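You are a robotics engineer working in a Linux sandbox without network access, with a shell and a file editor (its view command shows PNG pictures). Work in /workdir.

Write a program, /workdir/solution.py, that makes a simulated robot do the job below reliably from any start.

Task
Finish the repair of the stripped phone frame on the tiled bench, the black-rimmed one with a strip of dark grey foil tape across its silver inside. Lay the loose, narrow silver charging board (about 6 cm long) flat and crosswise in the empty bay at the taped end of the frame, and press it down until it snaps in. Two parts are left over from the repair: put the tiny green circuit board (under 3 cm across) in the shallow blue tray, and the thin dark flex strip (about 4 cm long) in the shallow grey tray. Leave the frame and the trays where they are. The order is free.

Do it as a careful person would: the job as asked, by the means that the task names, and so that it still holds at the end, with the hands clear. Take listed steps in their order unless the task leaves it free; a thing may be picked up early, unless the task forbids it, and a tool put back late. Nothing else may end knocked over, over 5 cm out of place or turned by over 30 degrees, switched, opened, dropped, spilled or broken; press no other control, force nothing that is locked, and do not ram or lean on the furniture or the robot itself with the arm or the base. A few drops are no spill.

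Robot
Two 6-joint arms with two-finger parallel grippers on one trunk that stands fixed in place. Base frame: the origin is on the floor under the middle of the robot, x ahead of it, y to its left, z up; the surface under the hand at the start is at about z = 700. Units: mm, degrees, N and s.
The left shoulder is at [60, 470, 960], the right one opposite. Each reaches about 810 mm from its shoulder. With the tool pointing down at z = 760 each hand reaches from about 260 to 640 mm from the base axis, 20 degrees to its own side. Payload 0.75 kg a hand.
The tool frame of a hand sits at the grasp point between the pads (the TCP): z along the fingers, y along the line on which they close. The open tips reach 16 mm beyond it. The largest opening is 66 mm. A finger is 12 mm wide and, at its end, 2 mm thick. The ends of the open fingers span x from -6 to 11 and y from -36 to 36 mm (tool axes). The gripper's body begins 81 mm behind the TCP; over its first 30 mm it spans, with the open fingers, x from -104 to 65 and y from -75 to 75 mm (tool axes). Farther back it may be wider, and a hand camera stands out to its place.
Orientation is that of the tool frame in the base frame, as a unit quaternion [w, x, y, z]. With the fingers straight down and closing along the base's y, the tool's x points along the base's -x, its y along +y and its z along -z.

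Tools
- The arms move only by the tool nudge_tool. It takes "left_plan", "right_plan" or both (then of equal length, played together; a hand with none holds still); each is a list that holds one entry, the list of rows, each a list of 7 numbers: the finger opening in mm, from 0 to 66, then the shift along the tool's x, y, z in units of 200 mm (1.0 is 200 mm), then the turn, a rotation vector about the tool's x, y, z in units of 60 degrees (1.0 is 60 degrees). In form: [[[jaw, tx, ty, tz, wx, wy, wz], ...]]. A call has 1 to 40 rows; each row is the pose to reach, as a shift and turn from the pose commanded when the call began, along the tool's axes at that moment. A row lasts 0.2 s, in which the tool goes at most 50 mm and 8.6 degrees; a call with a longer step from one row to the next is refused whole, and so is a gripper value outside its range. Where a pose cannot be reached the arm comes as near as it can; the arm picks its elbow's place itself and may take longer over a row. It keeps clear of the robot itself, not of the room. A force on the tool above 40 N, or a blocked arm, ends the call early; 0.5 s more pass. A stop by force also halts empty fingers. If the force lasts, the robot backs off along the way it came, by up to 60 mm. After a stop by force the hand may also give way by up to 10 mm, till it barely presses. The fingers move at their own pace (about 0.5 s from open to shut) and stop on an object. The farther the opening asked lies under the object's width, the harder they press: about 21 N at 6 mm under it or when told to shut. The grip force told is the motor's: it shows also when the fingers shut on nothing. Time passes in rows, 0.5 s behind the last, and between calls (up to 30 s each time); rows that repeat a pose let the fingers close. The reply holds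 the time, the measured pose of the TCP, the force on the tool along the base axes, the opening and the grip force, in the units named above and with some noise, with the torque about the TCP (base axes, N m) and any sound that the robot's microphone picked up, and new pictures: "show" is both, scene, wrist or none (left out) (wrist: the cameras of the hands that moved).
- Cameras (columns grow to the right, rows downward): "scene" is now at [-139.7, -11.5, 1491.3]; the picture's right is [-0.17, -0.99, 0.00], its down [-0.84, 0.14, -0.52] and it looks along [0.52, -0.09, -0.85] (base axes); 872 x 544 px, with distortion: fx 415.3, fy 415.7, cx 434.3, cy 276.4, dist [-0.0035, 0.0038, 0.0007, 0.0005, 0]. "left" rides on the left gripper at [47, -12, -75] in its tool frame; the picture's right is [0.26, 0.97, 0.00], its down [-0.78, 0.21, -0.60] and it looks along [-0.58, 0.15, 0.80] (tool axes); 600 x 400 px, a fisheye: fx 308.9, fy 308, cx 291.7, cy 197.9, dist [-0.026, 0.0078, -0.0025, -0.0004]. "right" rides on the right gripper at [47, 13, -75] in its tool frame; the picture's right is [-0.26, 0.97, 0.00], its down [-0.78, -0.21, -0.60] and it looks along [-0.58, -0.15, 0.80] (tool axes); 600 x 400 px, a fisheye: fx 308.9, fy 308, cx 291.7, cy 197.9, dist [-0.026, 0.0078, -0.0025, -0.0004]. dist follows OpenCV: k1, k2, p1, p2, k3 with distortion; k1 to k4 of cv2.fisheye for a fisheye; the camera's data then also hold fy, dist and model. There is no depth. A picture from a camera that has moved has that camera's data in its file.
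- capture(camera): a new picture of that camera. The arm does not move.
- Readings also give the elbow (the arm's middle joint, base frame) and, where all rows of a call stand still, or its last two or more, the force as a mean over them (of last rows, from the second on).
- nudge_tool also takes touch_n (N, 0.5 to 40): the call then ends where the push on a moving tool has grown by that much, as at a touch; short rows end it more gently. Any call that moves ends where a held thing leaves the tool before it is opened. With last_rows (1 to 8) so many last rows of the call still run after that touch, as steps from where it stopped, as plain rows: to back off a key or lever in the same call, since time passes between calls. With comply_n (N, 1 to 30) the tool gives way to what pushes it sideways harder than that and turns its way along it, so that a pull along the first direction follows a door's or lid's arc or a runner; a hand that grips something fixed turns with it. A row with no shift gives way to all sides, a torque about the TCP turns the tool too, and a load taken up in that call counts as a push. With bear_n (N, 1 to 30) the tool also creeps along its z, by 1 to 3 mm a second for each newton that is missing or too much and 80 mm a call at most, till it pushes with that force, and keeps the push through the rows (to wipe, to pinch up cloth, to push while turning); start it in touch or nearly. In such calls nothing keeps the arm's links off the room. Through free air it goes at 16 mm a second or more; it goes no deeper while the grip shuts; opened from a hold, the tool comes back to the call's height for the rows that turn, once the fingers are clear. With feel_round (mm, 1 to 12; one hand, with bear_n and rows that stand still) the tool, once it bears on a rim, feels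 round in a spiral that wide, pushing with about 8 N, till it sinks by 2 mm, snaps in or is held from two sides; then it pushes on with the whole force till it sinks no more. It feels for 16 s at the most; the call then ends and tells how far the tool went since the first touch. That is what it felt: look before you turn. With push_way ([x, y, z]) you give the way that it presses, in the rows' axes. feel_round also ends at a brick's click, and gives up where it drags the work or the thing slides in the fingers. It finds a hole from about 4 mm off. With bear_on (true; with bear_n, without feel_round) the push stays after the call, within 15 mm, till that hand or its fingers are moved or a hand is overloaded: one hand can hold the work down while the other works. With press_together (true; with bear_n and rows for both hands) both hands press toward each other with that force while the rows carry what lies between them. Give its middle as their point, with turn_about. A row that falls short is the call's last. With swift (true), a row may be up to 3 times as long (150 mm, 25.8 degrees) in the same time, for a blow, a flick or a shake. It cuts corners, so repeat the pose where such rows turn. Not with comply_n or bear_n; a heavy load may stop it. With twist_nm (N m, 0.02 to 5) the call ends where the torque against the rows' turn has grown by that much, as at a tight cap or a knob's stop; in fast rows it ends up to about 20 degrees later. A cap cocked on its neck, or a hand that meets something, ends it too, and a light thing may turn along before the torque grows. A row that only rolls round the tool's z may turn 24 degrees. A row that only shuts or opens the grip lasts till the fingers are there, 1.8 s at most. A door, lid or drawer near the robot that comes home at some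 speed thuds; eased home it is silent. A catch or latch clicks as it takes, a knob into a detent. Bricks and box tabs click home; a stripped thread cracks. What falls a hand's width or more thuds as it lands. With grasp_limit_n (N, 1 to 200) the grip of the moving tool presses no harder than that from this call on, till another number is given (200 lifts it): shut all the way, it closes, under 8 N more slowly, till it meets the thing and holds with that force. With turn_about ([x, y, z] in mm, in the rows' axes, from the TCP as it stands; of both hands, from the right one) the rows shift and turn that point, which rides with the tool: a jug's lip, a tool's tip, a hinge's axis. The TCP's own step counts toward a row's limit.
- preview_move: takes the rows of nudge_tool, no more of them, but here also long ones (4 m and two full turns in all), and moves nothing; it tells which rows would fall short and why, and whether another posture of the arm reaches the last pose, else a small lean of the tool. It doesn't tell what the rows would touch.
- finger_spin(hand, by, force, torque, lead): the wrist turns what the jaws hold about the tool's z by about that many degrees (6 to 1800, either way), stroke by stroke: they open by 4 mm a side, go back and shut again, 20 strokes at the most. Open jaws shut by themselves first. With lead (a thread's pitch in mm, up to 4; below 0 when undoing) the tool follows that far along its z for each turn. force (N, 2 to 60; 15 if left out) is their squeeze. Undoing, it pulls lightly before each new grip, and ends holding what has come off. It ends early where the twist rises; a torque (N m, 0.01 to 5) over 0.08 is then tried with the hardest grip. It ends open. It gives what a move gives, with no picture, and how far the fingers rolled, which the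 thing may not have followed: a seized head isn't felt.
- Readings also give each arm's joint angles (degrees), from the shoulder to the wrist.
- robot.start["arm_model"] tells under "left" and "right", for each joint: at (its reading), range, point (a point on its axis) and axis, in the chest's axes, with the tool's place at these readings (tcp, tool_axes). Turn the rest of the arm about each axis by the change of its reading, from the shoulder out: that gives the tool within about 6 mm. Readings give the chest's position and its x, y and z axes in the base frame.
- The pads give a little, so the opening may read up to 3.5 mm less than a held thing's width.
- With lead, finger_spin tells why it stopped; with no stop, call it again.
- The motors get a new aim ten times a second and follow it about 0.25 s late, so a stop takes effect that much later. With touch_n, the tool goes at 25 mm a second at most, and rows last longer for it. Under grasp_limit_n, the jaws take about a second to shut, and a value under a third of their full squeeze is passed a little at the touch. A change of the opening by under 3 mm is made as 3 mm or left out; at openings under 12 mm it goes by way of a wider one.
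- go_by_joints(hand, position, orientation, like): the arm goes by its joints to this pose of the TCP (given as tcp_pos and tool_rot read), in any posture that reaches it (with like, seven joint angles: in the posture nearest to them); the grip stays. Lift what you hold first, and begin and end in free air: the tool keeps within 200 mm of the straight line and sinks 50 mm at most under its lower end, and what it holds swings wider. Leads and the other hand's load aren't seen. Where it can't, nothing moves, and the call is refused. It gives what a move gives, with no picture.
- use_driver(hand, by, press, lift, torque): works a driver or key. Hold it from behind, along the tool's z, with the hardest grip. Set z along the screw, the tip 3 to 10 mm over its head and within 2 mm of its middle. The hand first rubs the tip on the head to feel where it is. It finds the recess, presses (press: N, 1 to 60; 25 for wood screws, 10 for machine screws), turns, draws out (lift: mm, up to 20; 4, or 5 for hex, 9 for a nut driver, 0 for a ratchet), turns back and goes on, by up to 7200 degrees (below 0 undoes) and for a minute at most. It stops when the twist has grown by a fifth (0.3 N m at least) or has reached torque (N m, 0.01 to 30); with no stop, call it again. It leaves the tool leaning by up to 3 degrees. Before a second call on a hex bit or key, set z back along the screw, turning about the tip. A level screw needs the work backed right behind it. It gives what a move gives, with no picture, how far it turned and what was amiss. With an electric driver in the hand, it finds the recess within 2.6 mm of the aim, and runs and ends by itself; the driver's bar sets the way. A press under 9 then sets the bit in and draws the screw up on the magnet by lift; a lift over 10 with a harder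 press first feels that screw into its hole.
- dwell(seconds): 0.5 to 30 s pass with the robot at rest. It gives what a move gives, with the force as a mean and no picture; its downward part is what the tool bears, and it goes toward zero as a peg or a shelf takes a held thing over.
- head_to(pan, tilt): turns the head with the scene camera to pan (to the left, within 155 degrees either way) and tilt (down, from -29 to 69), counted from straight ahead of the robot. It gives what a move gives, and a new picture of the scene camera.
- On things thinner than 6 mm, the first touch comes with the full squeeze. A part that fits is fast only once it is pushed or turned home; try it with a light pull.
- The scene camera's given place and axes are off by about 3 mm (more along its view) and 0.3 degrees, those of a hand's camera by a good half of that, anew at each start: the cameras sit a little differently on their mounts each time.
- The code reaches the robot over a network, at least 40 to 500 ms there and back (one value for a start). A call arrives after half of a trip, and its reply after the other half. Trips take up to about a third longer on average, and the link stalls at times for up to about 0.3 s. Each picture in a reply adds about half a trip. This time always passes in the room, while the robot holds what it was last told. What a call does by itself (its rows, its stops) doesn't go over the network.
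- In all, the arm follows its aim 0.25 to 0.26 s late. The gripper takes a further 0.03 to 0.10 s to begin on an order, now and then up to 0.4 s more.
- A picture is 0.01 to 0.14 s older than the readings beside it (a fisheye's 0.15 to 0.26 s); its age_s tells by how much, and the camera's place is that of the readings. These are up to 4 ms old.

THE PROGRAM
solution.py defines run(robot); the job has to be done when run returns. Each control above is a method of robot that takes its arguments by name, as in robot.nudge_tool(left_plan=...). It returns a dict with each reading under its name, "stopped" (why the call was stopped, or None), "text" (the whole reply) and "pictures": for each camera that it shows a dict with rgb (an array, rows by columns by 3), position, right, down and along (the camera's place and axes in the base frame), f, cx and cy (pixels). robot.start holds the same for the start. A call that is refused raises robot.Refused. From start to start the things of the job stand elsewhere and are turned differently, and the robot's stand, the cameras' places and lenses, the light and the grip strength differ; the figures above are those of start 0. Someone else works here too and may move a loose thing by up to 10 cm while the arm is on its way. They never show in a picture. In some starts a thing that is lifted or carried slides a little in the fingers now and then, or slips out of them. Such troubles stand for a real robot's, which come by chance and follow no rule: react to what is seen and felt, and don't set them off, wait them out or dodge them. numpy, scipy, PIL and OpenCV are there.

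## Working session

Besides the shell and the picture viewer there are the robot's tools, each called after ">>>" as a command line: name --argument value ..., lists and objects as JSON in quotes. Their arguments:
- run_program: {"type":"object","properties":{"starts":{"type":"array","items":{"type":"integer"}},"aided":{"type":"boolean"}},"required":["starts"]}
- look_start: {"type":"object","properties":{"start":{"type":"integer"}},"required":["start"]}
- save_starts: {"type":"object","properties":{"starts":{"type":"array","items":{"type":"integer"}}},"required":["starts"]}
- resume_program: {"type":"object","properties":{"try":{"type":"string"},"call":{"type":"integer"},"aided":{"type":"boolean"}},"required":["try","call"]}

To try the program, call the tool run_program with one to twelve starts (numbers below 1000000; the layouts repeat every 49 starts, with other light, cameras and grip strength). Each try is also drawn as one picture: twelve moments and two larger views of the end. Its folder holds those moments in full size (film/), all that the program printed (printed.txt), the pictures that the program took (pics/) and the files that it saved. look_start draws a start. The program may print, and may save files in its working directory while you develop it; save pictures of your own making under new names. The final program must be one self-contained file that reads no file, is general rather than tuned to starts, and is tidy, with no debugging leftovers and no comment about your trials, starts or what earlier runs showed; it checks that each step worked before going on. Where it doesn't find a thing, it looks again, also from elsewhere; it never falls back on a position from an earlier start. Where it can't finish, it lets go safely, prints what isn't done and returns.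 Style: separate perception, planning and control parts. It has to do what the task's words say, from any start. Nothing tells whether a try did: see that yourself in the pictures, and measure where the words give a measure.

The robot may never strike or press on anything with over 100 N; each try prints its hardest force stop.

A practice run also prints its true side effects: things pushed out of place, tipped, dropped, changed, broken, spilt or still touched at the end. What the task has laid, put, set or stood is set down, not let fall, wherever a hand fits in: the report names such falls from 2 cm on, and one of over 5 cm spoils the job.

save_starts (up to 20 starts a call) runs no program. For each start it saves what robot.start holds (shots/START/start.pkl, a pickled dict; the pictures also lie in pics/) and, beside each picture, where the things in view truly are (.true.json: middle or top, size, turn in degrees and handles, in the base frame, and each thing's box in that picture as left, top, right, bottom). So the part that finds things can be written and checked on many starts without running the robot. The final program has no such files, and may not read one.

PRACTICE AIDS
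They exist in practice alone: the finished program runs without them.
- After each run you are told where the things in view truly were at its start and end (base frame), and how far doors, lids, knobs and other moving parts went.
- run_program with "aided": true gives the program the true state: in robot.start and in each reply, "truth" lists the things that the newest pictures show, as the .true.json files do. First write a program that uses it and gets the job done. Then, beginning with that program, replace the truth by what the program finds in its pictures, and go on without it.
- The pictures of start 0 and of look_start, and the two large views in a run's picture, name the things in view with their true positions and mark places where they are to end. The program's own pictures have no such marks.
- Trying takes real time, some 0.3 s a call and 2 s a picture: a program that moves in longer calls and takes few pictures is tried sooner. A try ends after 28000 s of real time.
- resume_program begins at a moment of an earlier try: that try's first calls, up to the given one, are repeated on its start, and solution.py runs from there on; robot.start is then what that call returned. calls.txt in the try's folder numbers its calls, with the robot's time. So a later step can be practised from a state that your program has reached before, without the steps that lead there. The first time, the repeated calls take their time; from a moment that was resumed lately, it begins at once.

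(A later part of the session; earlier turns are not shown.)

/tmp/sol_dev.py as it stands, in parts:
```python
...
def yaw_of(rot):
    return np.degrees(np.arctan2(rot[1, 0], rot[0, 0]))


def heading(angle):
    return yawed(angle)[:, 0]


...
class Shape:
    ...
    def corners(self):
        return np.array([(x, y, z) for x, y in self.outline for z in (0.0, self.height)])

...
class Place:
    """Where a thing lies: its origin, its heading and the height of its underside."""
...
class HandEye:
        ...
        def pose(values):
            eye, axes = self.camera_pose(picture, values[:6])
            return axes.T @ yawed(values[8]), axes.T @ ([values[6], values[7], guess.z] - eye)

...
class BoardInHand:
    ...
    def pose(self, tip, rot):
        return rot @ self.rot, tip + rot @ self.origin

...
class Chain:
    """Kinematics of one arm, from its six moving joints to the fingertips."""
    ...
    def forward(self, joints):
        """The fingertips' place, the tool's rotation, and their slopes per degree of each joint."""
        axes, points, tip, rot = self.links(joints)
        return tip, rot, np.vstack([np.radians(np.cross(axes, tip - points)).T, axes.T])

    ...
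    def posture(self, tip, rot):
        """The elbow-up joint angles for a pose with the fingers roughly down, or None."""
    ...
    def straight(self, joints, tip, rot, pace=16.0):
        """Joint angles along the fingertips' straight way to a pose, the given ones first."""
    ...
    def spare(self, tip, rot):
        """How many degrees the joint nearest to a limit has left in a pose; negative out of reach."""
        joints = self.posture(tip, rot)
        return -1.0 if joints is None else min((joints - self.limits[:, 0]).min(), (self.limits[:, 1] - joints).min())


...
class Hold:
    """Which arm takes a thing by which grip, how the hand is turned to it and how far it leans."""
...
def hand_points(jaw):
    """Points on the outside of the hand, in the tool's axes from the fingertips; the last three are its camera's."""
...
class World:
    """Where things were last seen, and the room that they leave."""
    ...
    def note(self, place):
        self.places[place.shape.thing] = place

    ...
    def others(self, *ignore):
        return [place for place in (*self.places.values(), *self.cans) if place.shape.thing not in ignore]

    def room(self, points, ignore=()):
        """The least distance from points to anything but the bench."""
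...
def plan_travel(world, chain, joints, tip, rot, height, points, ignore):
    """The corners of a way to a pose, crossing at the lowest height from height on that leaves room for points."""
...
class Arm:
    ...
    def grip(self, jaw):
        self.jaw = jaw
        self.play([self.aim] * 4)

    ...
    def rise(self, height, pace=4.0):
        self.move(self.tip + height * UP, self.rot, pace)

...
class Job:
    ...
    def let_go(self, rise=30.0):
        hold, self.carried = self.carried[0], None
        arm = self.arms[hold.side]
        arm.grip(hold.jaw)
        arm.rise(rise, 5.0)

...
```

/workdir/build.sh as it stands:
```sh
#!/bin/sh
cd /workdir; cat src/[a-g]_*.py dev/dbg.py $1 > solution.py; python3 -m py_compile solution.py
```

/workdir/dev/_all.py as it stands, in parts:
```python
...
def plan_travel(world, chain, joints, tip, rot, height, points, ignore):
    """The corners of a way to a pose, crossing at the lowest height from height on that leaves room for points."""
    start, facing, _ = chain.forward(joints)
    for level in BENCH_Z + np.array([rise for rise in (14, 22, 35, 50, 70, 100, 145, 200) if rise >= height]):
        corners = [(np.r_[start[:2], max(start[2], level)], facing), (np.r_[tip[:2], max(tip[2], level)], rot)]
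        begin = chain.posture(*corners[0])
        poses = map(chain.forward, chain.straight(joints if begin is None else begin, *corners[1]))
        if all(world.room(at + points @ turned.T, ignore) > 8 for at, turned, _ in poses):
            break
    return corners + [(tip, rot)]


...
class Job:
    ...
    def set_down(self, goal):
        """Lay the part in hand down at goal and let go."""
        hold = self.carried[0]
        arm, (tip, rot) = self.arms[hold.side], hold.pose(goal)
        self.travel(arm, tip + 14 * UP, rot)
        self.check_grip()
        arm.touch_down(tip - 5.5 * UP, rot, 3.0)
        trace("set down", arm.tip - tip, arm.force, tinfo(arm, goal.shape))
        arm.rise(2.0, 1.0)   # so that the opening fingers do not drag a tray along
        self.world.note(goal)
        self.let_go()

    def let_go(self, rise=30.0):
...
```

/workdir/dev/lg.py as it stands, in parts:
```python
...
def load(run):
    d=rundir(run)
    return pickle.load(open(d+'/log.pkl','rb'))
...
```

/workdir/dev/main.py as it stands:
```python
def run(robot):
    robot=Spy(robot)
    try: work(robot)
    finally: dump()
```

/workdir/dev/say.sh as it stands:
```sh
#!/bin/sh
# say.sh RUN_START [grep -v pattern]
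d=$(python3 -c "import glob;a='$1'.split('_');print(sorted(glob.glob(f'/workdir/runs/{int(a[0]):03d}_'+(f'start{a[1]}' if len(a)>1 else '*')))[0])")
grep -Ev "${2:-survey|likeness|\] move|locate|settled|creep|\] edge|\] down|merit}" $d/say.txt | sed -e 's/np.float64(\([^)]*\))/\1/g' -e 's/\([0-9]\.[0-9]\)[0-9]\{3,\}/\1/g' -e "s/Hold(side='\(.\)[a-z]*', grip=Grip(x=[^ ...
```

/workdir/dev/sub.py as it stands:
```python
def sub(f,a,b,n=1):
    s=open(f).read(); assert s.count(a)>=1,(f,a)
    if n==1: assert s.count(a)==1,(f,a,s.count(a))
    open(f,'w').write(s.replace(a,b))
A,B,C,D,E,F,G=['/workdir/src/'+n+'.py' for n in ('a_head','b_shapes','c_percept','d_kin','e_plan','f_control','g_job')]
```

>>> resume_program --try "runs/050_start35" --call 130 --aided true

```text
start 35: the program ran to its end; ended at 364 s after 3 calls; force stops 0; side effects: flex cable tipped; picture: runs/051_start35/film.png
truly, at the start (base frame, mm): stripped phone frame middle [427.0, 13.0, 703.0], turned 18.0 degrees; small circuit board middle [308.0, 245.0, 701.0], turned 158.0 degrees; board tray top [441.0, 266.0, 702.0], turned -2.0 degrees; black flex strip middle [362.0, -229.0, 701.0], turned 92.0 degrees; scrap tray top [495.0, -259.0, 702.0], turned -92.0 degrees; charging board middle [370.0, 80.0, 702.0], turned -90.0 degrees; blue board tray middle [441.0, 266.0, 712.0], turned -2.0 degrees; foil tape tail middle [385.0, 20.0, 702.0], turned to 0.2 degrees (shut 0.0, open 100.0); foil tape tail middle [390.0, 5.0, 702.0], turned to -0.2 degrees (shut 0.0, open 100.0); foil tape strip middle [396.0, -14.0, 702.0], turned 18.0 degrees; empty red can middle [566.0, 404.0, 768.0], turned -132.0 degrees; grey scrap tray middle [495.0, -259.0, 712.0], turned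 -92.0 degrees; white backlight panel middle [667.0, 276.0, 713.0], turned -128.0 degrees; small ivory phone shell middle [679.0, 251.0, 709.0], turned -95.0 degrees; black phone back cover middle [709.0, 217.0, 702.0], turned -52.0 degrees; half-peeled display middle [692.0, 304.0, 712.0], turned -122.0 degrees
truly, at the end (base frame, mm): 
truly, parts that move: foil tape tail turns from 0 (shut) to 100 (open) degrees: 0.2 at the start, 0.2 to 0.2 on the way, 0.2 at the end; foil tape tail turns from 0 (shut) to 100 (open) degrees: -0.2 at the start, -0.2 to -0.2 on the way, -0.2 at the end; foil tape tail turns from 0 (shut) to 100 (open) degrees: -0.2 at the start, -0.2 to -0.2 on the way, -0.2 at the end; foil tape tail turns from 0 (shut) to 100 (open) degrees: 0.2 at the start, 0.2 to 0.2 on the way, 0.2 at the end; foil tape tail turns from 0 (shut) to 100 (open) degrees: -0.2 at the start, -0.2 to -0.2 on the way, -0.2 at the end; foil tape tail turns from 0 (shut) to 100 (open) degrees: 0.2 at the start, 0.2 to 0.2 on the way, 0.2 at the end
start 358.6 [482.6, -258.5, 716.5] 15.4 []
0 360.2 [482.8, -258.5, 716.6] 15.4 []
1 361.8 [482.9, -258.4, 716.8] 15.4 []
2 363.4 [483.1, -258.4, 716.9] 15.4 []
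```

```bash
cd /workdir && ls runs | tail -3 && cat > solution.py <<'E'
def run(robot):
    def show(r,tag):
        print(tag,r['time'],r['right_tcp_pos'],r['right_finger_gap'],[(x['centre'],x.get('tilt'),x.get('foot_top_z')) for x in r.get('truth',[]) if x['name'] in('black flex strip','grey scrap tray')])
    show(robot.start,'start')
    show(robot.nudge_tool(right_plan=[[[9.5,0,0,0,0,0,0]]*4]),'loosen')
    show(robot.nudge_tool(right_plan=[[[9.5,0,0,-0.02*k,0,0,0] for k in range(1,8)]]),'rise')
    show(robot.nudge_tool(right_plan=[[[14.8,0,0,0,0,0,0]]*4]),'open')
E
```

```text
050_start55
050_start84
051_start35
```

>>> resume_program --try "runs/050_start35" --call 128 --aided true

```text
start 35: the program ran to its end; ended at 360 s after 3 calls; force stops 0; side effects: none; picture: runs/052_start35/film.png
truly, at the start (base frame, mm): stripped phone frame middle [427.0, 13.0, 703.0], turned 18.0 degrees; small circuit board middle [308.0, 245.0, 701.0], turned 158.0 degrees; board tray top [441.0, 266.0, 702.0], turned -2.0 degrees; black flex strip middle [362.0, -229.0, 701.0], turned 92.0 degrees; scrap tray top [495.0, -259.0, 702.0], turned -92.0 degrees; charging board middle [370.0, 80.0, 702.0], turned -90.0 degrees; blue board tray middle [441.0, 266.0, 712.0], turned -2.0 degrees; foil tape tail middle [385.0, 20.0, 702.0], turned to 0.2 degrees (shut 0.0, open 100.0); foil tape tail middle [390.0, 5.0, 702.0], turned to -0.2 degrees (shut 0.0, open 100.0); foil tape strip middle [396.0, -14.0, 702.0], turned 18.0 degrees; empty red can middle [566.0, 404.0, 768.0], turned -132.0 degrees; grey scrap tray middle [495.0, -259.0, 712.0], turned -92.0 degrees; white backlight panel middle [667.0, 276.0, 713.0], turned -128.0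 degrees; small ivory phone shell middle [679.0, 251.0, 709.0], turned -95.0 degrees; black phone back cover middle [709.0, 217.0, 702.0], turned -52.0 degrees; half-peeled display middle [692.0, 304.0, 712.0], turned -122.0 degrees
truly, at the end (base frame, mm): stripped phone frame middle [425.0, 10.0, 703.0], turned 18.0 degrees; small circuit board middle [308.0, 245.0, 701.0], turned 158.0 degrees; board tray top [441.0, 266.0, 702.0], turned -2.0 degrees; black flex strip middle [492.0, -262.0, 703.0], turned 23.0 degrees; scrap tray top [496.0, -260.0, 702.0], turned -92.0 degrees; grey scrap tray middle [496.0, -260.0, 712.0], turned -92.0 degrees; narrow charger lead tip middle [593.0, -493.0, 703.0], turned 179.0 degrees; foil tape strip middle [394.0, -17.0, 702.0], turned 18.0 degrees; wide charger lead tip middle [659.0, -468.0, 703.0], turned 135.0 degrees; charging board middle [365.0, -9.0, 704.0], turned 18.0 degrees; foil tape tail middle [387.0, 2.0, 702.0], turned to -0.2 degrees (shut 0.0, open 100.0); foil tape tail middle [382.0, 17.0, 702.0], turned to 0.2 degrees (shut 0.0, open 100.0); white charging lead middle [674.0, -532.0, 711.0]; narrow white charger middle [659.0, -560.0, 726.0], turned -104.0 degrees; blue board tray middle [441.0, 266.0, 712.0], turned -2.0 degrees; soldering iron plug middle [701.0, -561.0, 705.0], turned 165.0 degrees
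truly, parts that move: foil tape tail turns from 0 (shut) to 100 (open) degrees: 0.2 at the start, 0.2 to 0.2 on the way, 0.2 at the end; foil tape tail turns from 0 (shut) to 100 (open) degrees: -0.2 at the start, -0.2 to -0.2 on the way, -0.2 at the end; foil tape tail turns from 0 (shut) to 100 (open) degrees: -0.2 at the start, -0.2 to -0.2 on the way, -0.2 at the end; foil tape tail turns from 0 (shut) to 100 (open) degrees: 0.2 at the start, 0.2 to 0.2 on the way, 0.2 at the end; foil tape tail turns from 0 (shut) to 100 (open) degrees: -0.2 at the start, -0.2 to -0.2 on the way, -0.2 at the end; foil tape tail turns from 0 (shut) to 100 (open) degrees: 0.2 at the start, 0.2 to 0.2 on the way, 0.2 at the end
start 354.6 [483.0, -258.4, 715.0] 5.5 [([493.0, -261.0, 706.0], 2, [704.0, 707.0]), ([497.0, -258.0, 712.0], 0, [700.0, 724.0])]
loosen 356.2 [483.6, -257.2, 715.3] 8.8 [([494.0, -261.0, 703.0], 0, [702.0, 703.0]), ([498.0, -259.0, 712.0], 0, [700.0, 724.0])]
rise 358.4 [477.6, -261.9, 721.7] 8.9 [([492.0, -262.0, 703.0], 0, [702.0, 703.0]), ([496.0, -260.0, 712.0], 0, [700.0, 724.0])]
open 359.9 [479.2, -262.7, 722.7] 14.8 [([492.0, -262.0, 703.0], 0, [702.0, 703.0]), ([496.0, -260.0, 712.0], 0, [700.0, 724.0])]
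```

```bash
cd /workdir/dev && python3 - <<'E'
from sub import *
sub(G,"""        arm.rise(2.0, 1.0)   # so that the opening fingers do not drag a tray along
        self.world.note(goal)
        self.let_go()
""","""        arm.grip(hold.grip.width + 4.0)   # opened wider down here, the fingers would drag a tray along
        arm.rise(5.0, 2.0)
        self.world.note(goal)
        self.let_go(25.0)
""")
E
cd /workdir; ./build.sh dev/main.py; dev/say.sh 50_52 'survey|creep|\] edge|merit|likeness|lower' | awk -F'[][]' '$2>=5 && $2<=30' | cut -c1-260; echo; dev/say.sh 50_55 'survey|creep|\] edge|merit|likeness|lower|locate|settled' | awk -F'[][]' '$2>=5 && $2<=115' | cut -c1-200 | head -120
```

```text
[5] move right [ 380. -260. 1040.] miss [-1.87 0.34 1.39]
[6] inspect [137.11 33.5 -1.5 ] -74.18
[6] PLAN 2.28 False l g90.0 w8.2, flip=0.0, lean=0) charging board(368.8,40.9,434.2)
[7] move left [374. 186. 770.] miss [-0.04 -0.6 0.5 ]
[8] move left [374. 186. 741.3] miss [-0.77 0.92 0.39]
[9] locate 0 charging board(371.2,177.5,357.9) like 0.59 seen 1.0 matched 0.87 [ 0.72 -3.4 0.06] [0.35 1.42 0.97]
[9] tray blue tray(504.0,261.0,87.8) err(4.0,-9.0,178)
[9] saw charging board(371.2,177.5,357.9) err(1.2,-2.5,-2)
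[10] move left [371.37 181.48 717.3 ] miss [0.62 0.75 0.91]
[11] locate 0 charging board(371.2,178.2,357.9) like 0.63 seen 1.0 matched 0.85 [ 0.69 -2.39 0.37] [0.2 0.69 0.55]
[11] tray blue tray(504.0,265.0,87.8) err(4.0,-5.0,178)
[11] saw charging board(371.2,178.2,357.9) err(1.2,-1.8,-2)
[12] move left [371.35 182.2 707.3 ] miss [-0.23 0.33 0.94]
[13] locate 0 charging board(370.5,178.1,357.8) like 0.5 seen 0.75 matched 0.81 [ 0.89 -2.55 0.55] [0.17 0.64 0.42]
[13] tray blue tray(506.0,263.0,85.8) err(6.0,-7.0,176)
[13] saw charging board(370.5,178.1,357.8) err(0.5,-1.9,-2)
[14] down [ 0.74 -0.33 1.64] [-0.04 0.09 -0.11] [-8.91 8.46 6.84]
[15] pinch 702.84
[17] pinch 702.73
[19] STOPPED stopped in row 2 (left hand): the force on the tool passed its limit at 40 N (the readings are from after the stop); the commanded pose is now the measured o
[20] TROUBLE Trouble('the left arm was stopped: stopped in row 2 (left hand): the force on the tool passed its limit at 40 N (the readings are from after the stop); the c
[24] move left [371.5 182.3 733.92] miss [-1.16 1.37 -0.51]
[25] move left [342.15 209.87 790. ] miss [-0.6 0.22 0.09]
[26] locate 0 charging board(378.7,180.8,356.7) like 0.52 seen 1.0 matched 0.8 [-5.46 -0.13 -1.6 ] [1.79 1.32 0.75]
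[27] move left [341.73 209.97 789.4 ] miss [ 0.93 -0.38 0.42]
[28] move left [363.66 194.44 745. ] miss [0.3 0.75 0.84]
[29] locate 0 charging board(377.0,180.2,356.9) like 0.57 seen 1.0 matched 0.83 [-1.39 -0.01 -0.76] [0.83 1.08 0.59]
[29] tray blue tray(508.0,265.0,85.8) err(8.0,-5.0,176)
[29] found charging board(377.0,180.2,356.9) ['err(1.0,1.2,-3)', 'err(7.0,0.2,-3)']
[29] inspect [136.22 30.14 -1.5 ] -77.26
[29] PLAN 7.57 False l g90.0 w8.2, flip=0.0, lean=-10) charging board(368.8,40.9,434.2)
[30] move left [377.2 184.21 742.15] miss [ 0.4 0.71 -0.44]

[5] move right [ 380. -260. 1040.] miss [-0.94 0.51 0.88]
[6] inspect [123.48 -66.27 -1.5 ] -117.69
[7] move left [285. 180. 790.] miss [ 0.43 0.03 -0.35]
[8] PLAN 10.49 True l g90.0 w8.2, flip=0.0, lean=-30) charging board(311.4,-120.0,30.0)
[9] move left [372. 86.09 770. ] miss [-1.39 0.76 -0.89]
[10] move left [372. 86.09 743.75] miss [0.07 0.36 0.26]
[11] tray blue tray(497.0,171.0,91.8) err(-3.0,1.0,-178)
[11] saw charging board(370.9,80.1,-0.4) err(0.9,0.1,-0)
[12] move left [370.92 82.18 719.75] miss [0.44 0.52 0.41]
[13] tray blue tray(499.0,171.0,91.8) err(-1.0,1.0,-178)
[13] saw charging board(370.8,79.7,-0.3) err(0.8,-0.3,-0)
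[14] move left [370.78 81.84 709.75] miss [-0.07 -0.03 0.18]
[15] tray blue tray(497.0,171.0,91.8) err(-3.0,1.0,-178)
[15] saw charging board(370.6,79.5,-0.2) err(0.6,-0.5,-0)
[16] down [ 0.37 -0.8 0.16] [-0.25 0.05 -0.18] [-3.63 3.47 4.45]
[17] pinch 703.82
[19] pinch 703.56
[21] grip 7.4 27.9 T(370.0,80.0,702.0,y0,t0)
[22] move left [370.78 81.26 715.87] miss [0.34 0.12 1.18]
[22] grip 7.4 27.1 T(370.0,80.0,715.0,y0,t0)
[23] move left [371.14 81.38 845. ] miss [ 1.07 -0.25 1.51]
[25] STOPPED stopped in row 7 (left hand): the held thing left the tool; the commanded pose is now the measured one
[25] SOUND ['heard: thud']
[26] TROUBLE Trouble('the left arm was stopped: stopped in row 7 (left hand): the held thing left the tool; the commanded pose is now the measured one')
[30] move left [334.46 -32.88 870.94] miss [ 0.14 -1.09 2.72]
[31] move left [ 380. 260. 1040.] miss [ 0.43 -0.39 1.77]
[32] move right [313.05 -67.78 790. ] miss [-0.88 -0.52 -0.27]
[33] saw phone frame(427.1,-30.8,30.6) err(2.1,1.2,2)
[33] track 1.71 (array([-0.01, 0.26, 1.01, 9.43, -0.22, 0.13]), 1.0, 0.7)
[34] move right [333.06 -69.71 745. ] miss [-0.28 -0.85 -0.38]
[35] saw phone frame(426.7,-29.9,30.5) err(1.7,2.1,1)
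[35] track 1.92 (array([ 0.16, 0.27, 0.45, 10.42, -0.13, 0.05]), 1.0, 0.7)
[35] found charging board(344.2,-52.3,162.1) ['err(1.2,-0.3,2)', 'err(1.2,-0.3,2)']
[35] inspect [22.64 19.92 1.87] 41.58
[35] PLAN 2.85 False r g90.0 w8.2, flip=0.0, lean=-5) charging board(372.9,-61.7,120.5)
[37] move right [342.98 -56.09 745.09] miss [-1.11 0.12 0.19]
[38] saw phone frame(425.3,-28.5,30.4) err(0.3,3.5,1)
[38] track 1.88 (array([ 0.3 , 0.14, -0.71, -4.43, 2.39, 1.26]), 1.0, 0.7)
[38] saw charging board(343.4,-49.8,161.2) err(0.4,2.2,1)
[39] move right [342.1 -53.6 720.01] miss [-1.03 0.03 -0.26]
[40] saw phone frame(425.3,-28.4,30.5) err(0.3,3.6,2)
[40] track 1.91 (array([ 0.46, 0.38, -0.88, 9.74, 2.22, 1.91]), 1.0, 0.6)
[40] saw charging board(343.4,-49.8,161.5) err(0.4,2.2,2)
[41] move right [342.14 -53.59 709.78] miss [-0.81 -1.16 0.61]
[42] saw phone frame(425.0,-28.5,30.5) err(0.0,3.5,2)
[42] track 2.09 (array([-0.14, 0.11, -0.86, -0.99, -6.74, -2.56]), 0.8, 0.7)
[42] saw charging board(343.1,-50.0,161.5) err(0.1,2.0,2)
[44] saw phone frame(425.0,-28.5,30.5) err(0.0,3.5,1)
[44] track 2.04 (array([-0.25, -0.04, -1.12, -1.28, 9.67, 3.26]), 0.7, 0.8)
[44] saw charging board(343.2,-50.0,161.1) err(0.2,2.0,1)
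[45] down [ 0.69 0.69 -0.36] [ 0.06 -0.17 -0.38] [-0.12 0.43 3.12]
[46] pinch 703.33
[48] pinch 703.44
[50] grip 7.4 26.9 T(344.0,-52.0,703.0,y161,t3)
[51] move right [343.85 -53.4 715.34] miss [-0.83 -0.22 -1.41]
[51] grip 7.4 26.8 T(344.0,-52.0,714.0,y160,t3)
[52] roll -0.47 0.75 0.65
[53] move right [342.95 -53.57 722. ] miss [-0.16 0.12 -0.04]
[55] STOPPED stopped in row 18 (right hand): the held thing left the tool; the commanded pose is now the measured one
[56] TROUBLE Trouble('the right arm was stopped: stopped in row 18 (right hand): the held thing left the tool; the commanded pose is now the measured one')
[60] move right [361.56 -64.45 748. ] miss [ 0.66 -0.13 0.42]
[61] move right [337.41 -96.72 790. ] miss [0.04 0.14 0.71]
[62] saw phone frame(427.4,-30.2,29.8) err(2.4,1.8,1)
[62] track 1.65 (array([ 0.77, -0.05, -0.25, 1.48, -7.76, -1.69]), 1.0, 0.7)
[63] move right [354.09 -80.03 745. ] miss [ 0.16 0.2 -0.13]
[64] saw phone frame(426.9,-30.4,29.9) err(1.9,1.6,1)
[64] track 1.58 (array([ -0.25, -0.13, -3.62, -10.99, -4.34, -0.62]), 1.0, 0.6)
[64] found charging board(366.1,-63.3,39.8) ['err(23.1,-11.3,-120)', 'err(4.1,1.7,2)']
[64] inspect [ 1.96 6.61 -0.5 ] -80.12
[64] PLAN 2.65 False r g90.0 w8.2, flip=0.0, lean=0) charging board(372.8,-61.7,119.9)
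[65] move right [363.55 -60.19 742.3 ] miss [-0.4 0.26 0.72]
[66] saw phone frame(427.1,-30.7,29.8) err(2.1,1.3,1)
[66] track 1.62 (array([-0.74, -2.14, 1.6 , 5.09, -2.98, -3.38]), 1.0, 0.6)
[66] saw charging board(365.3,-65.1,40.2) err(3.3,-0.1,2)
[67] move right [362.75 -62.06 722.72] miss [-0.53 -0.91 -0.22]
[68] saw phone frame(426.9,-30.4,29.9) err(1.9,1.6,1)
[68] track 1.58 (array([-1.37, -1.97, 2.05, -7.6 , -3.63, -3.1 ]), 1.0, 0.7)
[68] saw charging board(365.3,-65.1,40.2) err(3.3,-0.1,2)
[69] move right [362.69 -62.02 712.77] miss [0.12 0.04 1.54]
[70] saw phone frame(426.7,-30.1,29.9) err(1.7,1.9,1)
[70] track 1.5 None
[75] saw phone frame(427.0,-30.1,30.0) err(2.0,1.9,1)
[75] track 1.5 None
[76] down [ 0. -0.17 0.14] [ 0.05 -0.03 -0.07] [-1.56 -2.03 2.91]
[77] pinch 706.91
[79] pinch 706.82
[81] grip 7.4 27.0 T(361.0,-65.0,707.0,y39,t7)
[82] move right [361.76 -62.85 718.92] miss [-0.11 -0.33 -0.5 ]
[82] grip 7.4 27.4 T(361.0,-66.0,719.0,y39,t7)
[83] roll -9.07 0.75 0.73
[84] STOPPED stopped in row 14 (right hand): the held thing left the tool; the commanded pose is now the measured one
[85] TROUBLE Trouble('the right arm was stopped: stopped in row 14 (right hand): the held thing left the tool; the commanded pose is now the measured one')
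[89] move right [366.31 -66.49 749.78] miss [0.36 1.06 0.91]
[90] move right [341.73 -98.35 790. ] miss [1.44 0.7 0.39]
[91] saw phone frame(427.4,-30.8,29.9) err(2.4,1.2,1)
[91] track 1.66 (array([-0.08, -0.26, -0.38, 10.27, -0.85, -0.39]), 1.0, 0.6)
[92] move right [362.15 -80.16 745. ] miss [-0.14 -0.28 1.61]
[93] saw phone frame(426.7,-31.1,29.9) err(1.7,0.9,1)
[93] track 1.83 (array([-0.73, 0.28, 0.83, -0.4 , -0.25, -0.68]), 1.0, 0.7)
[93] found charging board(373.3,-64.9,89.3) ['err(30.3,-12.9,-71)', 'err(2.3,0.1,1)']
[93] inspect [-2.59 0.67 2.33] -30.58
[93] PLAN 2.26 False r g90.0 w8.2, flip=0.0, lean=-5) charging board(372.6,-62.3,119.9)
[94] move right [369.27 -64.84 745.56] miss [-0.41 -1.2 -0.4 ]
[95] saw phone frame(427.7,-29.7,29.9) err(2.7,2.3,1)
[95] track 1.8 (array([-0.34, 0.41, 2.6 , -8.86, 2.03, 0.04]), 1.0, 0.6)
[95] saw charging board(374.0,-63.7,88.4) err(3.0,1.3,0)
[96] move right [370. -63.62 723.34] miss [ 0.7 -0.6 1.1]
[97] saw phone frame(427.1,-29.3,30.0) err(2.1,2.7,1)
[97] track 1.93 (array([ 0.02, -0.51, 2.47, 4.02, 10.54, 1.98]), 1.0, 0.7)
[97] saw charging board(373.5,-63.6,88.3) err(2.5,1.4,0)
[98] move right [369.48 -63.52 713.17] miss [0.14 0.83 1.92]
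[99] saw phone frame(426.6,-28.9,30.1) err(1.6,3.1,1)
[99] track 1.65 (array([-0.24, -0.66, 1.92, -1.03, 0.34, 0.39]), 0.7, 0.6)
[99] saw charging board(373.1,-63.4,88.4) err(2.1,1.6,0)
[104] saw phone frame(426.6,-28.8,30.2) err(1.6,3.2,1)
[104] track 1.8 (array([-0.34, -0.4 , 2.16, 3.41, 0.69, 0.31]), 0.7, 0.8)
[104] saw charging board(373.0,-63.3,88.3) err(2.0,1.7,0)
[105] down [0.39 0.06 2.03] [ 0.06 -0.03 0.08] [-4.27 -5.98 5.04]
[106] pinch 708.81
[108] pinch 708.91
```

```bash
cd /workdir/dev && cat > t57.py <<'E'
import pickle,glob,re,os,numpy as np,sys
for d in sorted(sum([glob.glob(f'../runs/{r}_start*') for r in sys.argv[1:]],[])):
    f=d+'/log.pkl'
    if not os.path.exists(f): continue
    L=pickle.load(open(f,'rb')); top={}
    for i,(name,args,r) in enumerate([x[:3] for x in L],1):
        for x in (r.get('truth') or []) if isinstance(r,dict) else []:
            if x['name'] in('black flex strip','small circuit board','charging board'):
                top[x['name'][:5]]=max(top.get(x['name'][:5],(0,0)),(int(x['centre'][2]-700),i))
    print(d[8:],top)
E
python3 t57.py 046 047 048 049 050 | cut -c1-120; sed -n 1,60p dbg.py
```

```text
046_start12 {'small': (1, 133), 'black': (1, 133), 'charg': (32, 98)}
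046_start20 {'small': (1, 259), 'black': (1, 259), 'charg': (30, 25)}
046_start24 {'small': (1, 376), 'black': (1, 376), 'charg': (37, 57)}
046_start25 {'small': (1, 293), 'black': (1, 293), 'charg': (35, 24)}
046_start3 {'small': (1, 123), 'black': (1, 123), 'charg': (28, 26)}
047_start14 {'small': (1, 191), 'black': (1, 191), 'charg': (35, 70)}
047_start20 {'small': (1, 221), 'black': (1, 221), 'charg': (28, 180)}
047_start24 {'small': (1, 203), 'black': (1, 203), 'charg': (50, 27)}
047_start5 {'small': (1, 202), 'black': (1, 202), 'charg': (33, 77)}
047_start74 {'small': (1, 155), 'black': (1, 155), 'charg': (26, 45)}
047_start9 {'small': (1, 181), 'black': (1, 181), 'charg': (26, 98)}
048_start24 {'small': (37, 212), 'black': (39, 149), 'charg': (49, 24)}
048_start25 {'small': (38, 514), 'black': (35, 429), 'charg': (36, 25)}
048_start28 {'small': (38, 212), 'black': (37, 134), 'charg': (30, 29)}
048_start30 {'small': (39, 187), 'black': (41, 121), 'charg': (24, 44)}
048_start31 {'small': (38, 209), 'black': (38, 139), 'charg': (50, 25)}
048_start32 {'small': (39, 366), 'black': (36, 287), 'charg': (146, 168)}
048_start33 {'small': (37, 141), 'black': (39, 94), 'charg': (28, 27)}
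048_start34 {'small': (38, 184), 'black': (38, 122), 'charg': (26, 24)}
049_start35 {'small': (38, 204), 'black': (39, 128), 'charg': (26, 51)}
049_start36 {'small': (39, 286), 'black': (37, 190), 'charg': (28, 99)}
049_start37 {'small': (39, 290), 'black': (37, 201), 'charg': (26, 113)}
049_start38 {'small': (37, 185), 'black': (38, 121), 'charg': (28, 31)}
049_start69 {'small': (38, 271), 'black': (38, 208), 'charg': (28, 81)}
049_start74 {'small': (37, 292), 'black': (37, 160), 'charg': (34, 22)}
049_start79 {'small': (38, 204), 'black': (43, 141), 'charg': (23, 27)}
049_start81 {'small': (42, 213), 'black': (37, 142), 'charg': (22, 32)}
050_start0 {'small': (41, 219), 'black': (38, 110), 'charg': (31, 29)}
050_start130 {'small': (39, 224), 'black': (38, 134), 'charg': (22, 33)}
050_start20 {'small': (37, 214), 'black': (39, 144), 'charg': (28, 26)}
050_start24 {'small': (38, 252), 'black': (38, 153), 'charg': (51, 29)}
050_start35 {'small': (1, 130), 'black': (38, 125), 'charg': (26, 49)}
050_start52 {'small': (37, 276), 'black': (37, 126), 'charg': (25, 47)}
050_start55 {'small': (38, 291), 'black': (36, 218), 'charg': (146, 24)}
050_start84 {'small': (39, 204), 'black': (38, 135), 'charg': (32, 29)}
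import pickle as _pk
np.set_printoptions(precision=2, suppress=True, linewidth=200)
LOG=[]
def trace(*a):
    a=[round(float(x),2) if isinstance(x,(float,np.floating)) else (f'{x.shape.name}({x.x:.1f},{x.y:.1f},{x.yaw:.1f})' if isinstance(x,Place) else x) for x in a]
    print(f'[{len(LOG)}]',*a,file=open('say.txt','a'))
def truth(r,name):
    for t in r.get('truth',[]):
        if t['name']==name: return t
class Spy:
    def __init__(s,robot): s._r=robot; s.start=robot.start; s.Refused=robot.Refused; LOG.append(('start',None,robot.start))
    def __getattr__(s,n):
        f=getattr(s._r,n)
        def g(**kw):
            r=f(**kw); LOG.append((n,kw,r))
            if r.get('stopped'): trace('STOPPED',r['stopped'])
            extra=[l for l in r.get('text','').split('\n') if 'sound' in l or 'click' in l or 'heard' in l]
            if extra: trace('SOUND',extra)
            return r
        return g
def dump(): _pk.dump(LOG,open('log.pkl','wb'))
def tr(A):
    t=truth(A.reply,'charging board'); f=truth(A.reply,'stripped phone frame')
    c=[(x['name'][:4],x['now']) for x in A.reply.get('truth',[]) if 'catch' in x['name']]
    if not(t and f): return c
    d=(np.array(t['centre'])-f['centre'])@yawed(f['yaw'])
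    return f"T {d[0]+62.5:.1f} {d[1]:.1f} z{t['foot_top_z']} yaw{wrap(t['yaw']-f['yaw'],180)} tilt{t['tilt']} {c}"
TNAME={STRIP:'black flex strip',GREEN:'small circuit board',BOARD:'charging board',FRAME:'stripped phone frame',BLUE_TRAY:'blue board tray',GREY_TRAY:'grey scrap tray'}
YO={STRIP:-22,GREEN:-6,BOARD:90}
def tinfo(A,shape):
    t=truth(A.reply,TNAME[shape.thing])
    return '' if not t else f"T({t['centre'][0]},{t['centre'][1]},{t['centre'][2]},y{wrap(t['yaw']+YO.get(shape.thing,0)):.0f},t{t['tilt']})"
def terr(A,p):
    t=truth(A.reply,TNAME[p.shape.thing])
    if not t: return ''
    return f"err({p.x-t['centre'][0]:.1f},{p.y-t['centre'][1]:.1f},{wrap(p.yaw-t['yaw']-YO.get(p.shape.thing,0)):.0f})"+('' if p.shape is p.shape.thing else ' VARIANT')
```

```bash
cd /workdir/dev && head -20 DS.py; cat > t58.py <<'E'
import sys,pickle; sys.path.insert(0,'..')
import importlib; sol=importlib.import_module('solution'); globals().update({k:v for k,v in vars(sol).items() if not k.startswith('__')})
L=pickle.load(open('../runs/050_start55/log.pkl','rb')); start=L[0][2]
W=World(); W.edge=240
for p in (Place(FRAME,425,-32,29),Place(BLUE_TRAY,497,171,91.8),Place(GREY_TRAY,471,-375,-4),Place(GREEN,306,148,44),Place(STRIP,385,-192,147),Place(BOARD,370.6,79.5,-0.2)): W.note(p)
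W.cans=[Place(CAN,566,404,0)]
ch=Chain('left',start); hold=Hold('left',GRIPS[BOARD][0],0.0,-30); src=W.places[BOARD]; goal=Place(BOARD,311.4,-120,30.0)
t0,r0=hold.pose(src); t1,r1=hold.pose(goal); t0=t0+12*UP; t1=t1+14*UP
pts=hand_points(7.4); j=ch.posture(t0,r0)
for lev in (22,35,50,70,100,145):
    b=ch.posture(np.r_[t0[:2],700+lev],r0); way=[ch.forward(q) for q in ch.straight(b,np.r_[t1[:2],700+lev],r1)]
    out={}
    for o in (STAND_PLACE,*W.others(BOARD)):
        ign=[x.shape.thing for x in (STAND_PLACE,*W.others()) if x is not o]
        g=[W.room(a+pts@r.T,ign) for a,r,_ in way]
        if min(g)<20: out[o.shape.name[:6]]=np.round([g[0],min(g),g[-1]])
    print(lev,out)
E
python3 t58.py; cd ..; dev/say.sh 48_32 'survey|creep|\] edge|merit|likeness|lower|locate|settled' | awk -F'[][]' '$2>=150 && $2<=172' | cut -c1-200
```

```text
# recorded sightings -> (eye, picture) for the current sources
from S import *
import S,zlib,glob,os
def records(kind=None,shapes=None,runs=None):
    for f in sorted(glob.glob('/workdir/dev/ds/*.pkl')):
        run=os.path.basename(f)[:-4]
        if runs and run not in runs: continue
        for d in pickle.load(open(f,'rb')):
            if kind and d['kind']!=kind: continue
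            if shapes and d['known'][0] not in shapes: continue
            d['run']=run; yield d
def P(t): return t and Place(getattr(S._m,t[0]),*t[1:])
def restore(d):
    eye=HandEye.__new__(HandEye); eye.__dict__.update({k:np.copy(v) if isinstance(v,np.ndarray) else v for k,v in d['eye'].items()})
    pic=Picture(dict(d['cam'],rgb=np.frombuffer(zlib.decompress(d['rgb']),np.uint8).reshape(400,600,3)))
    pic.hidden=np.frombuffer(zlib.decompress(d['hidden']),np.uint8).reshape(400,600).copy()
    pic.read_tip,pic.read_rot,pic.eye,pic.axes=d['read_tip'],d['read_rot'],d['pe'],d['pa']
    return eye,pic
def true_place(d,shape):
    for t in d['truth'] or []:
22 {"robot'": array([112.,  -1.,  19.]), 'phone ': array([82., 14., 50.])}
35 {"robot'": array([112.,  -1.,  19.])}
50 {"robot'": array([112.,  -1.,  19.])}
70 {"robot'": array([112.,  -1.,  19.])}
100 {"robot'": array([112.,   3.,  19.])}
145 {}
[150] saw charging board(356.7,80.2,0.3) err(-14.3,-5.8,-3)
[151] move left [356.72 82.03 710.45] miss [0.73 0.32 1.22]
[152] saw charging board(356.8,81.1,-2.3) err(-14.2,-4.9,-5)
[160] down [ 0.54 -0.49 0.33] [-0.18 -0.3 -0.1 ] [-0.67 -0.57 2.22]
[161] pinch 704.55
[163] pinch 704.45
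[165] grip 7.3 27.5 T(372.0,85.0,702.0,y3,t0)
[166] move left [357.59 82.57 716.73] miss [ 0.74 -0.33 -0.57]
[166] grip 7.3 27.1 T(372.0,85.0,714.0,y3,t1)
[167] move left [358.23 82.26 845. ] miss [-0.32 0.49 -0.18]
[170] move left [ 314.47 -158.39 845. ] miss [0.54 0.49 4.09]
[171] move left [ 314.47 -158.39 718.45] miss [ 0.87 -2.02 4.19]
[171] grip 7.3 27.2 T(326.0,-156.0,716.0,y34,t2)
[172] set down [ 1.32 -4.65 3.81] [ 1.54 -7.29 4.19] T(327.0,-158.0,702.0,y34,t0)
```

```bash
cd /workdir/dev && python3 - <<'E'
from sub import *
sub(E,'''    """The corners of a way to a pose, crossing at the lowest height from height on that leaves room for points."""
''','''    """The corners of a way to a pose, crossing at the lowest height from height on that leaves room for points.

    Rather than climb over the robot's stand, the way bends away from it.
    """
''')
sub(E,'''        poses = map(chain.forward, chain.straight(joints if begin is None else begin, *corners[1]))
        if all(world.room(at + points @ turned.T, ignore) > 8 for at, turned, _ in poses):
            break
''','''        poses = [chain.forward(step)[:2] for step in chain.straight(joints if begin is None else begin, *corners[1])]
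        bodies = [at + points @ turned.T for at, turned in poses]
        rooms = [world.room(body, ignore) for body in bodies]
        if min(rooms) > 8:
            break
        k = 1 + int(np.argmin(rooms[1:]))
        bends = np.outer(np.interp(range(len(poses)), [0, k, len(poses) - 1], [0.0, 30.0, 0.0]), heading(0.0))
        corner = poses[k][0] + bends[k], poses[k][1]
        if all(world.room(body + bend, ignore) > 8 for body, bend in zip(bodies, bends)) and chain.spare(*corner) > 6:
            return [corners[0], corner, corners[1], (tip, rot)]
''')
E
cd ..; ./build.sh dev/main.py; cd dev; cat >> t58.py <<'E'
print([ (np.round(a),round(yaw_of(r))) for a,r in plan_travel(W,ch,j,t1,r1,22,pts,(BOARD,))])
E
python3 t58.py | tail -1
cat > t59.py <<'E'
import pickle,glob,re,os,numpy as np,sys
N=('black flex strip','small circuit board','charging board'); tot=0
for d in sorted(sum([glob.glob(f'../runs/{r}_start*') for r in sys.argv[1:]],[])):
    f=d+'/log.pkl'
    if not os.path.exists(f): continue
    L=pickle.load(open(f,'rb')); out=[]; tot+=1
    T=[{x['name']:x for x in (r.get('truth') or [])} for _,_,r in [x[:3] for x in L]]
    for i in range(1,len(L)-1):
        if 'held thing left' in str(L[i][2].get('stopped')):
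            for n in N:
                if n in T[i-1] and n in T[i+1] and np.linalg.norm(np.subtract(T[i-1][n]['centre'],T[i+1][n]['centre']))>2:
                    out.append(f"{n[:5]}@{i} z{T[i-1][n]['centre'][2]-700:.0f}->{T[i+1][n]['centre'][2]-700:.0f} t{T[i+1][n]['tilt']}")
    if out: print(d[8:],'; '.join(out))
print(tot)
E
python3 t59.py 03? 040 041 042 043 045 048 049 050
```

```text
[(array([371.,  82., 722.]), -90), (array([346., -98., 722.]), -24), (array([ 310., -118.,  722.]), -60), (array([ 310., -118.,  718.]), -60)]
030_start0 charg@38 z9->6 t10
032_start7 charg@15 z2->2 t0
035_start7 charg@85 z8->6 t15
038_start12 charg@33 z22->2 t0; charg@66 z13->2 t0
038_start17 charg@58 z22->7 t7
041_start19 black@111 z24->9 t88
043_start25 charg@22 z35->7 t10
043_start28 charg@31 z22->2 t0; charg@61 z19->5 t22
048_start25 charg@25 z36->6 t29; charg@49 z17->7 t16; charg@219 z24->6 t4
049_start36 charg@25 z26->7 t23
049_start37 charg@51 z12->2 t0; charg@77 z20->4 t4
049_start38 small@185 z37->3 t0
049_start69 charg@24 z23->2 t0
049_start74 charg@22 z34->6 t7
050_start52 small@204 z36->1 t0
050_start55 charg@24 z146->3 t3; charg@54 z20->7 t21; charg@83 z19->7 t4
95
```

```bash
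cd /workdir && cp -r src src_v5 && awk 'length>120 && $0 !~ /^ *trace\(/ {c++} END{print c" over 120"}' src/*.py; grep -n '' src/*.py | awk -F: '{l=$0; sub(/^[^:]*:[^:]*:/,"",l); if (length(l)>130 && l !~ /^ *trace\(/) print $1":"$2": "length(l)}' | tr '\n' ' '; echo; grep -n 'trace(' src/*.py | grep -v ':\s*trace(' ; python3 -c "import pyflakes" ; python3 -c "import pycodestyle"; python3 -c "import black"
```

```text
51 over 120
src/b_shapes.py:104: 137 src/c_percept.py:133: 155 src/c_percept.py:301: 139 src/c_percept.py:386: 139 src/c_percept.py:446: 131 src/e_plan.py:123: 141 src/e_plan.py:201: 134 src/e_plan.py:222: 131 src/e_plan.py:355: 132 src/e_plan.py:367: 135 src/e_plan.py:376: 132 src/e_plan.py:385: 142 src/e_plan.py:411: 134 src/g_job.py:127: 140 Traceback (most recent call last):
  File "<string>", line 1, in <module>
    import pyflakes
ModuleNotFoundError: No module named 'pyflakes'
Traceback (most recent call last):
  File "<string>", line 1, in <module>
    import pycodestyle
ModuleNotFoundError: No module named 'pycodestyle'
Traceback (most recent call last):
  File "<string>", line 1, in <module>
    import black
ModuleNotFoundError: No module named 'black'
```

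```bash
cd /workdir && grep -n '' src/*.py | awk -F: '{l=$0; sub(/^[^:]*:[^:]*:/,"",l); if (length(l)>120 && l !~ /^ *trace\(/) print substr($1,5,1)":"$2":"l}'
```

```text
b:32:        colours, cover = np.full((4 * size, 4 * size, 3), ground, np.float32), np.zeros((4 * size, 4 * size), np.float32)
b:62:    return [(-x, -half_y), (x, -half_y), (half_x, -y), (half_x, y), (x, half_y), (-x, half_y), (-half_x, y), (-half_x, -y)]
b:72:    notch = [(11.5 - inset, inset - 8.05), (11.5 - inset, inset - 2.6), (20 + inset, inset - 2.6), (20 + inset, inset - 8.05)]
b:87:PLATE_EDGES = [((10.3, -7.3), (-27, -7.3)), ((10.7, -2.5), (10.7, -6.5)), ((20.2, -2), (11.6, -2)), ((27.5, -7.25), (22, -7.25)),
b:88:               ((30, 4.5), (30, -4.5)), ((14, 7.2), (27.5, 7.2)), ((-27, 7.2), (-6, 7.2)), ((-30.2, -4.5), (-30.2, 4.5))]
b:98:STRIP_BACK = Shape(STRIP.name, 1.3, [(mirrored(STRIP_OUTLINE), DARK)], STRIP_BACK_EDGES + STRIP_BACK_EDGES[1::2], thing=STRIP)
b:104:GREEN_BACK = Shape(GREEN.name, 1.2, [(mirrored(GREEN_OUTLINE), (0.4, 0.55, 0.35))], ring(mirrored(GREEN_OUTLINE), 0.0, 1.2), thing=GREEN)
b:110:BOARD_FACE = Shape("charging board's face", 4.0, BOARD.paint, [(a, b, 1.1, 1.1) for a, b in PLATE_EDGES] + 2 * HOLE_EDGES, 1.2)
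b:119:BLUE_TRAY = Shape("blue tray", 24.0, [(rounded(97, 67, 6), (0.15, 0.35, 0.65)), (rounded(86, 56, 4), (0.3, 0.65, 1.25))],
c:133:        return self.fit.matched * min(self.fit.seen / 0.7, 1.0) * (1.0 if shape is shape.thing else 0.9) + 0.7 * self.likeness * (shape.thing is not FRAME)
c:191:        shown = cv2.matchTemplate(visible.astype(np.float32), (pattern ** 2).sum(2), cv2.TM_CCORR) if picture.fisheye else 1.0
c:227:        if all(np.linalg.norm(origin - at) > 2.5 or np.linalg.norm(turn_vector(rot @ other.T)) > 5 for _, other, at in distinct):
c:250:    votes, voters = (map_coordinates(cells, [rows, cols], order=1).sum(1) for cells in (seen * sharp / (sharp + 0.0225), seen))
c:301:        way = np.linalg.norm(picture.read_tip - self.last_tip) / 100 + np.linalg.norm(turn_vector(picture.read_rot @ self.last_rot.T)) / 15
c:316:        """Fit the hand's error, from where an earlier fit left it, and the place of a level thing; nothing is kept yet."""
c:321:        covariance, prior = np.diag(np.square([0.0] * 6 + [8.0, 8.0, 6.0])), np.r_[self.error, guess.x, guess.y, guess.yaw]
c:323:        fit = fit_edges(picture, guess.shape, pose, prior, covariance, reaches, earlier and np.r_[earlier.values[:6], prior[6:]])
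c:351:            likeness = max([likeness for likeness, other in found if is_near(place, other, 9, 15, 180)] + [SIGNS[thing].likeness])
c:386:        if credible and fit.matched > sign.matched and fit.seen > (0.3 if thing is FRAME else 0.4) and (thing is not BOARD or free(place)):
c:438:    field = 0.3 * colours.mean(2) + 3j * (colours[..., 2] - colours[..., 0])   # brightness, which shadows change too, and hue
c:446:        sides = [known.origin + shifts[:, None] + side @ yawed(known.yaw + angle).T for side in (points - across, points + across)]
c:451:            top, best = scores.max(), Place(known.shape, *(known.origin + shifts[scores.argmax()])[:2], known.yaw + angle)
c:473:        """Take in a picture, and tell whether the board shows in it. Its height and slope show less well and count less."""
e:58:BOARD_ENDS = [[Grip(24.5 * end, 0.0, 1.25, 90.0, 0.0, 2.0, flip_cost=6.0), Grip(22.5 * end, 0.0, 1.25, 0.0, 0.0, 2.7, 2.0)]
e:85:        return place.point(grip.x, grip.y, grip.z + tip_drop(self.lean)) + ahead * heading(yaw), hand_rotation(yaw, self.lean)
e:123:        return self.frame_gap(place) > (1 if place.shape is BOARD else -4) and all(gap > 2 or gap < -8 and place.z > BENCH_Z for gap in gaps)
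e:201:    options = [(cost + world.strain(chain, hold, goal, ignore) + abs(wrap(goal.yaw - place.yaw)) / 180, goal) for cost, goal in goals]
e:221:                relays += [(cost + world.strain(chains[hold.side], hold, place, (part,)), place, hold) for cost, hold in holds]
e:222:    return [(cost, place) for cost, place, hold in cheapest_first(relays)[:200] if chains[hold.side].spare(*hold.pose(place)) > 20]
e:241:            options.append((cost + np.linalg.norm(way[:3]) / 50 + np.linalg.norm(way[3:]) / 10 + np.hypot(x - hold.grip.x, y) / 30
e:276:        if chain.stretch(tip, rot) < 560 and world.room(tip + hand_points(66.0) @ rot.T) > 8 and chain.spare(tip, rot) > 6:
e:340:        """The shove of the cheapest of the options (cost, shove, places) that keeps the joints off their limits, or None."""
e:355:        for side, flip, stroke in product(self.chains, (0.0, 180.0), {np.clip(angle, -most, most) for most in (180.0, 90.0, 45.0)}):
e:361:            options.append((self.effort(hold, places) + abs(angle - stroke) / 10, Shove(hold, goal, cage.gap, sweep), places))
e:367:            return cheapest_first((cost + distance(start, end) / 150, end) for cost, end in ends if self.world.slides_free(start, end))
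e:376:            holds = [self.fingertip(place, *how) for how in product(self.chains, range(-180, 180, 30), (-12, -24, -33, 12, 24, 33))]
e:377:            step = self.reachable((self.effort(hold, places) + abs(hold.flip) / 60 + (hold.lean / 16) ** 2 + (hold.lean > 0),
e:385:        spots = [replace(place, x=x, y=y) for x, y in product(max(305.0, self.world.edge + 55) + np.array([0, 30, 60]), range(-320, 321, 30))]
e:411:        if not (self.is_near(place) and any(abs(station.y - place.y) < 1 for cost, station in stations if cost < stations[0][0] + 3)):
e:416:        return Shove(self.fingertip(place, self.side, 0.0, self.lean), replace(place, x=place.x - excess + 8.0 * (excess > 15)))
f:101:        return np.hypot(*miss[:2]) < within and miss[2] < height and (miss[3:] < within + np.array([0.8, 0.8, 0.2])).all()
f:148:        """Move over the surface under the fingertips while bearing on it, and creep on till friction lets them arrive."""
f:167:        self.play([aim + roll * part for part in np.linspace(0.0, angle, 2 + int(abs(angle) / 5))] + [aim + roll * angle])
g:127:        near = [shape for shape in LARGE if hint.shape.thing not in LARGE and shape in places and places[shape].clearance(hint.origin) < 60]
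g:128:        for z, ground in [(BENCH_Z, BENCH)] + [(BENCH_Z + TRAY_FLOOR, tray.paint[-1][1]) for tray in near if tray in TRAYS]:
g:151:                nearest = min([self.world.places[shape].x - 40 for shape in LARGE if shape in self.world.places] + [400.0])
g:213:        """Pinch a part where it lies, with a hold that suits one of the goals; by way of a stop on the bench if need be."""
g:251:        """See the edge and a part near it in one picture. Where it is expected, the part may be too much in the shade."""
g:305:        self.see(arm, part, 130, self.hover(arm, np.r_[max(place.x, 265.0), place.y, BENCH_Z + 45], hand_rotation(0.0, -12.0)))
g:353:        goal = plan_goal(self.world, self.chains[hold.side], hold, source, tray_goals(part, self.world.places[tray]), (part,))[1]
g:468:                high = [end for end in high if not (self.snapped() and self.in_bay(FLAT)) and self.press_end(end, force) > SEATED]
```

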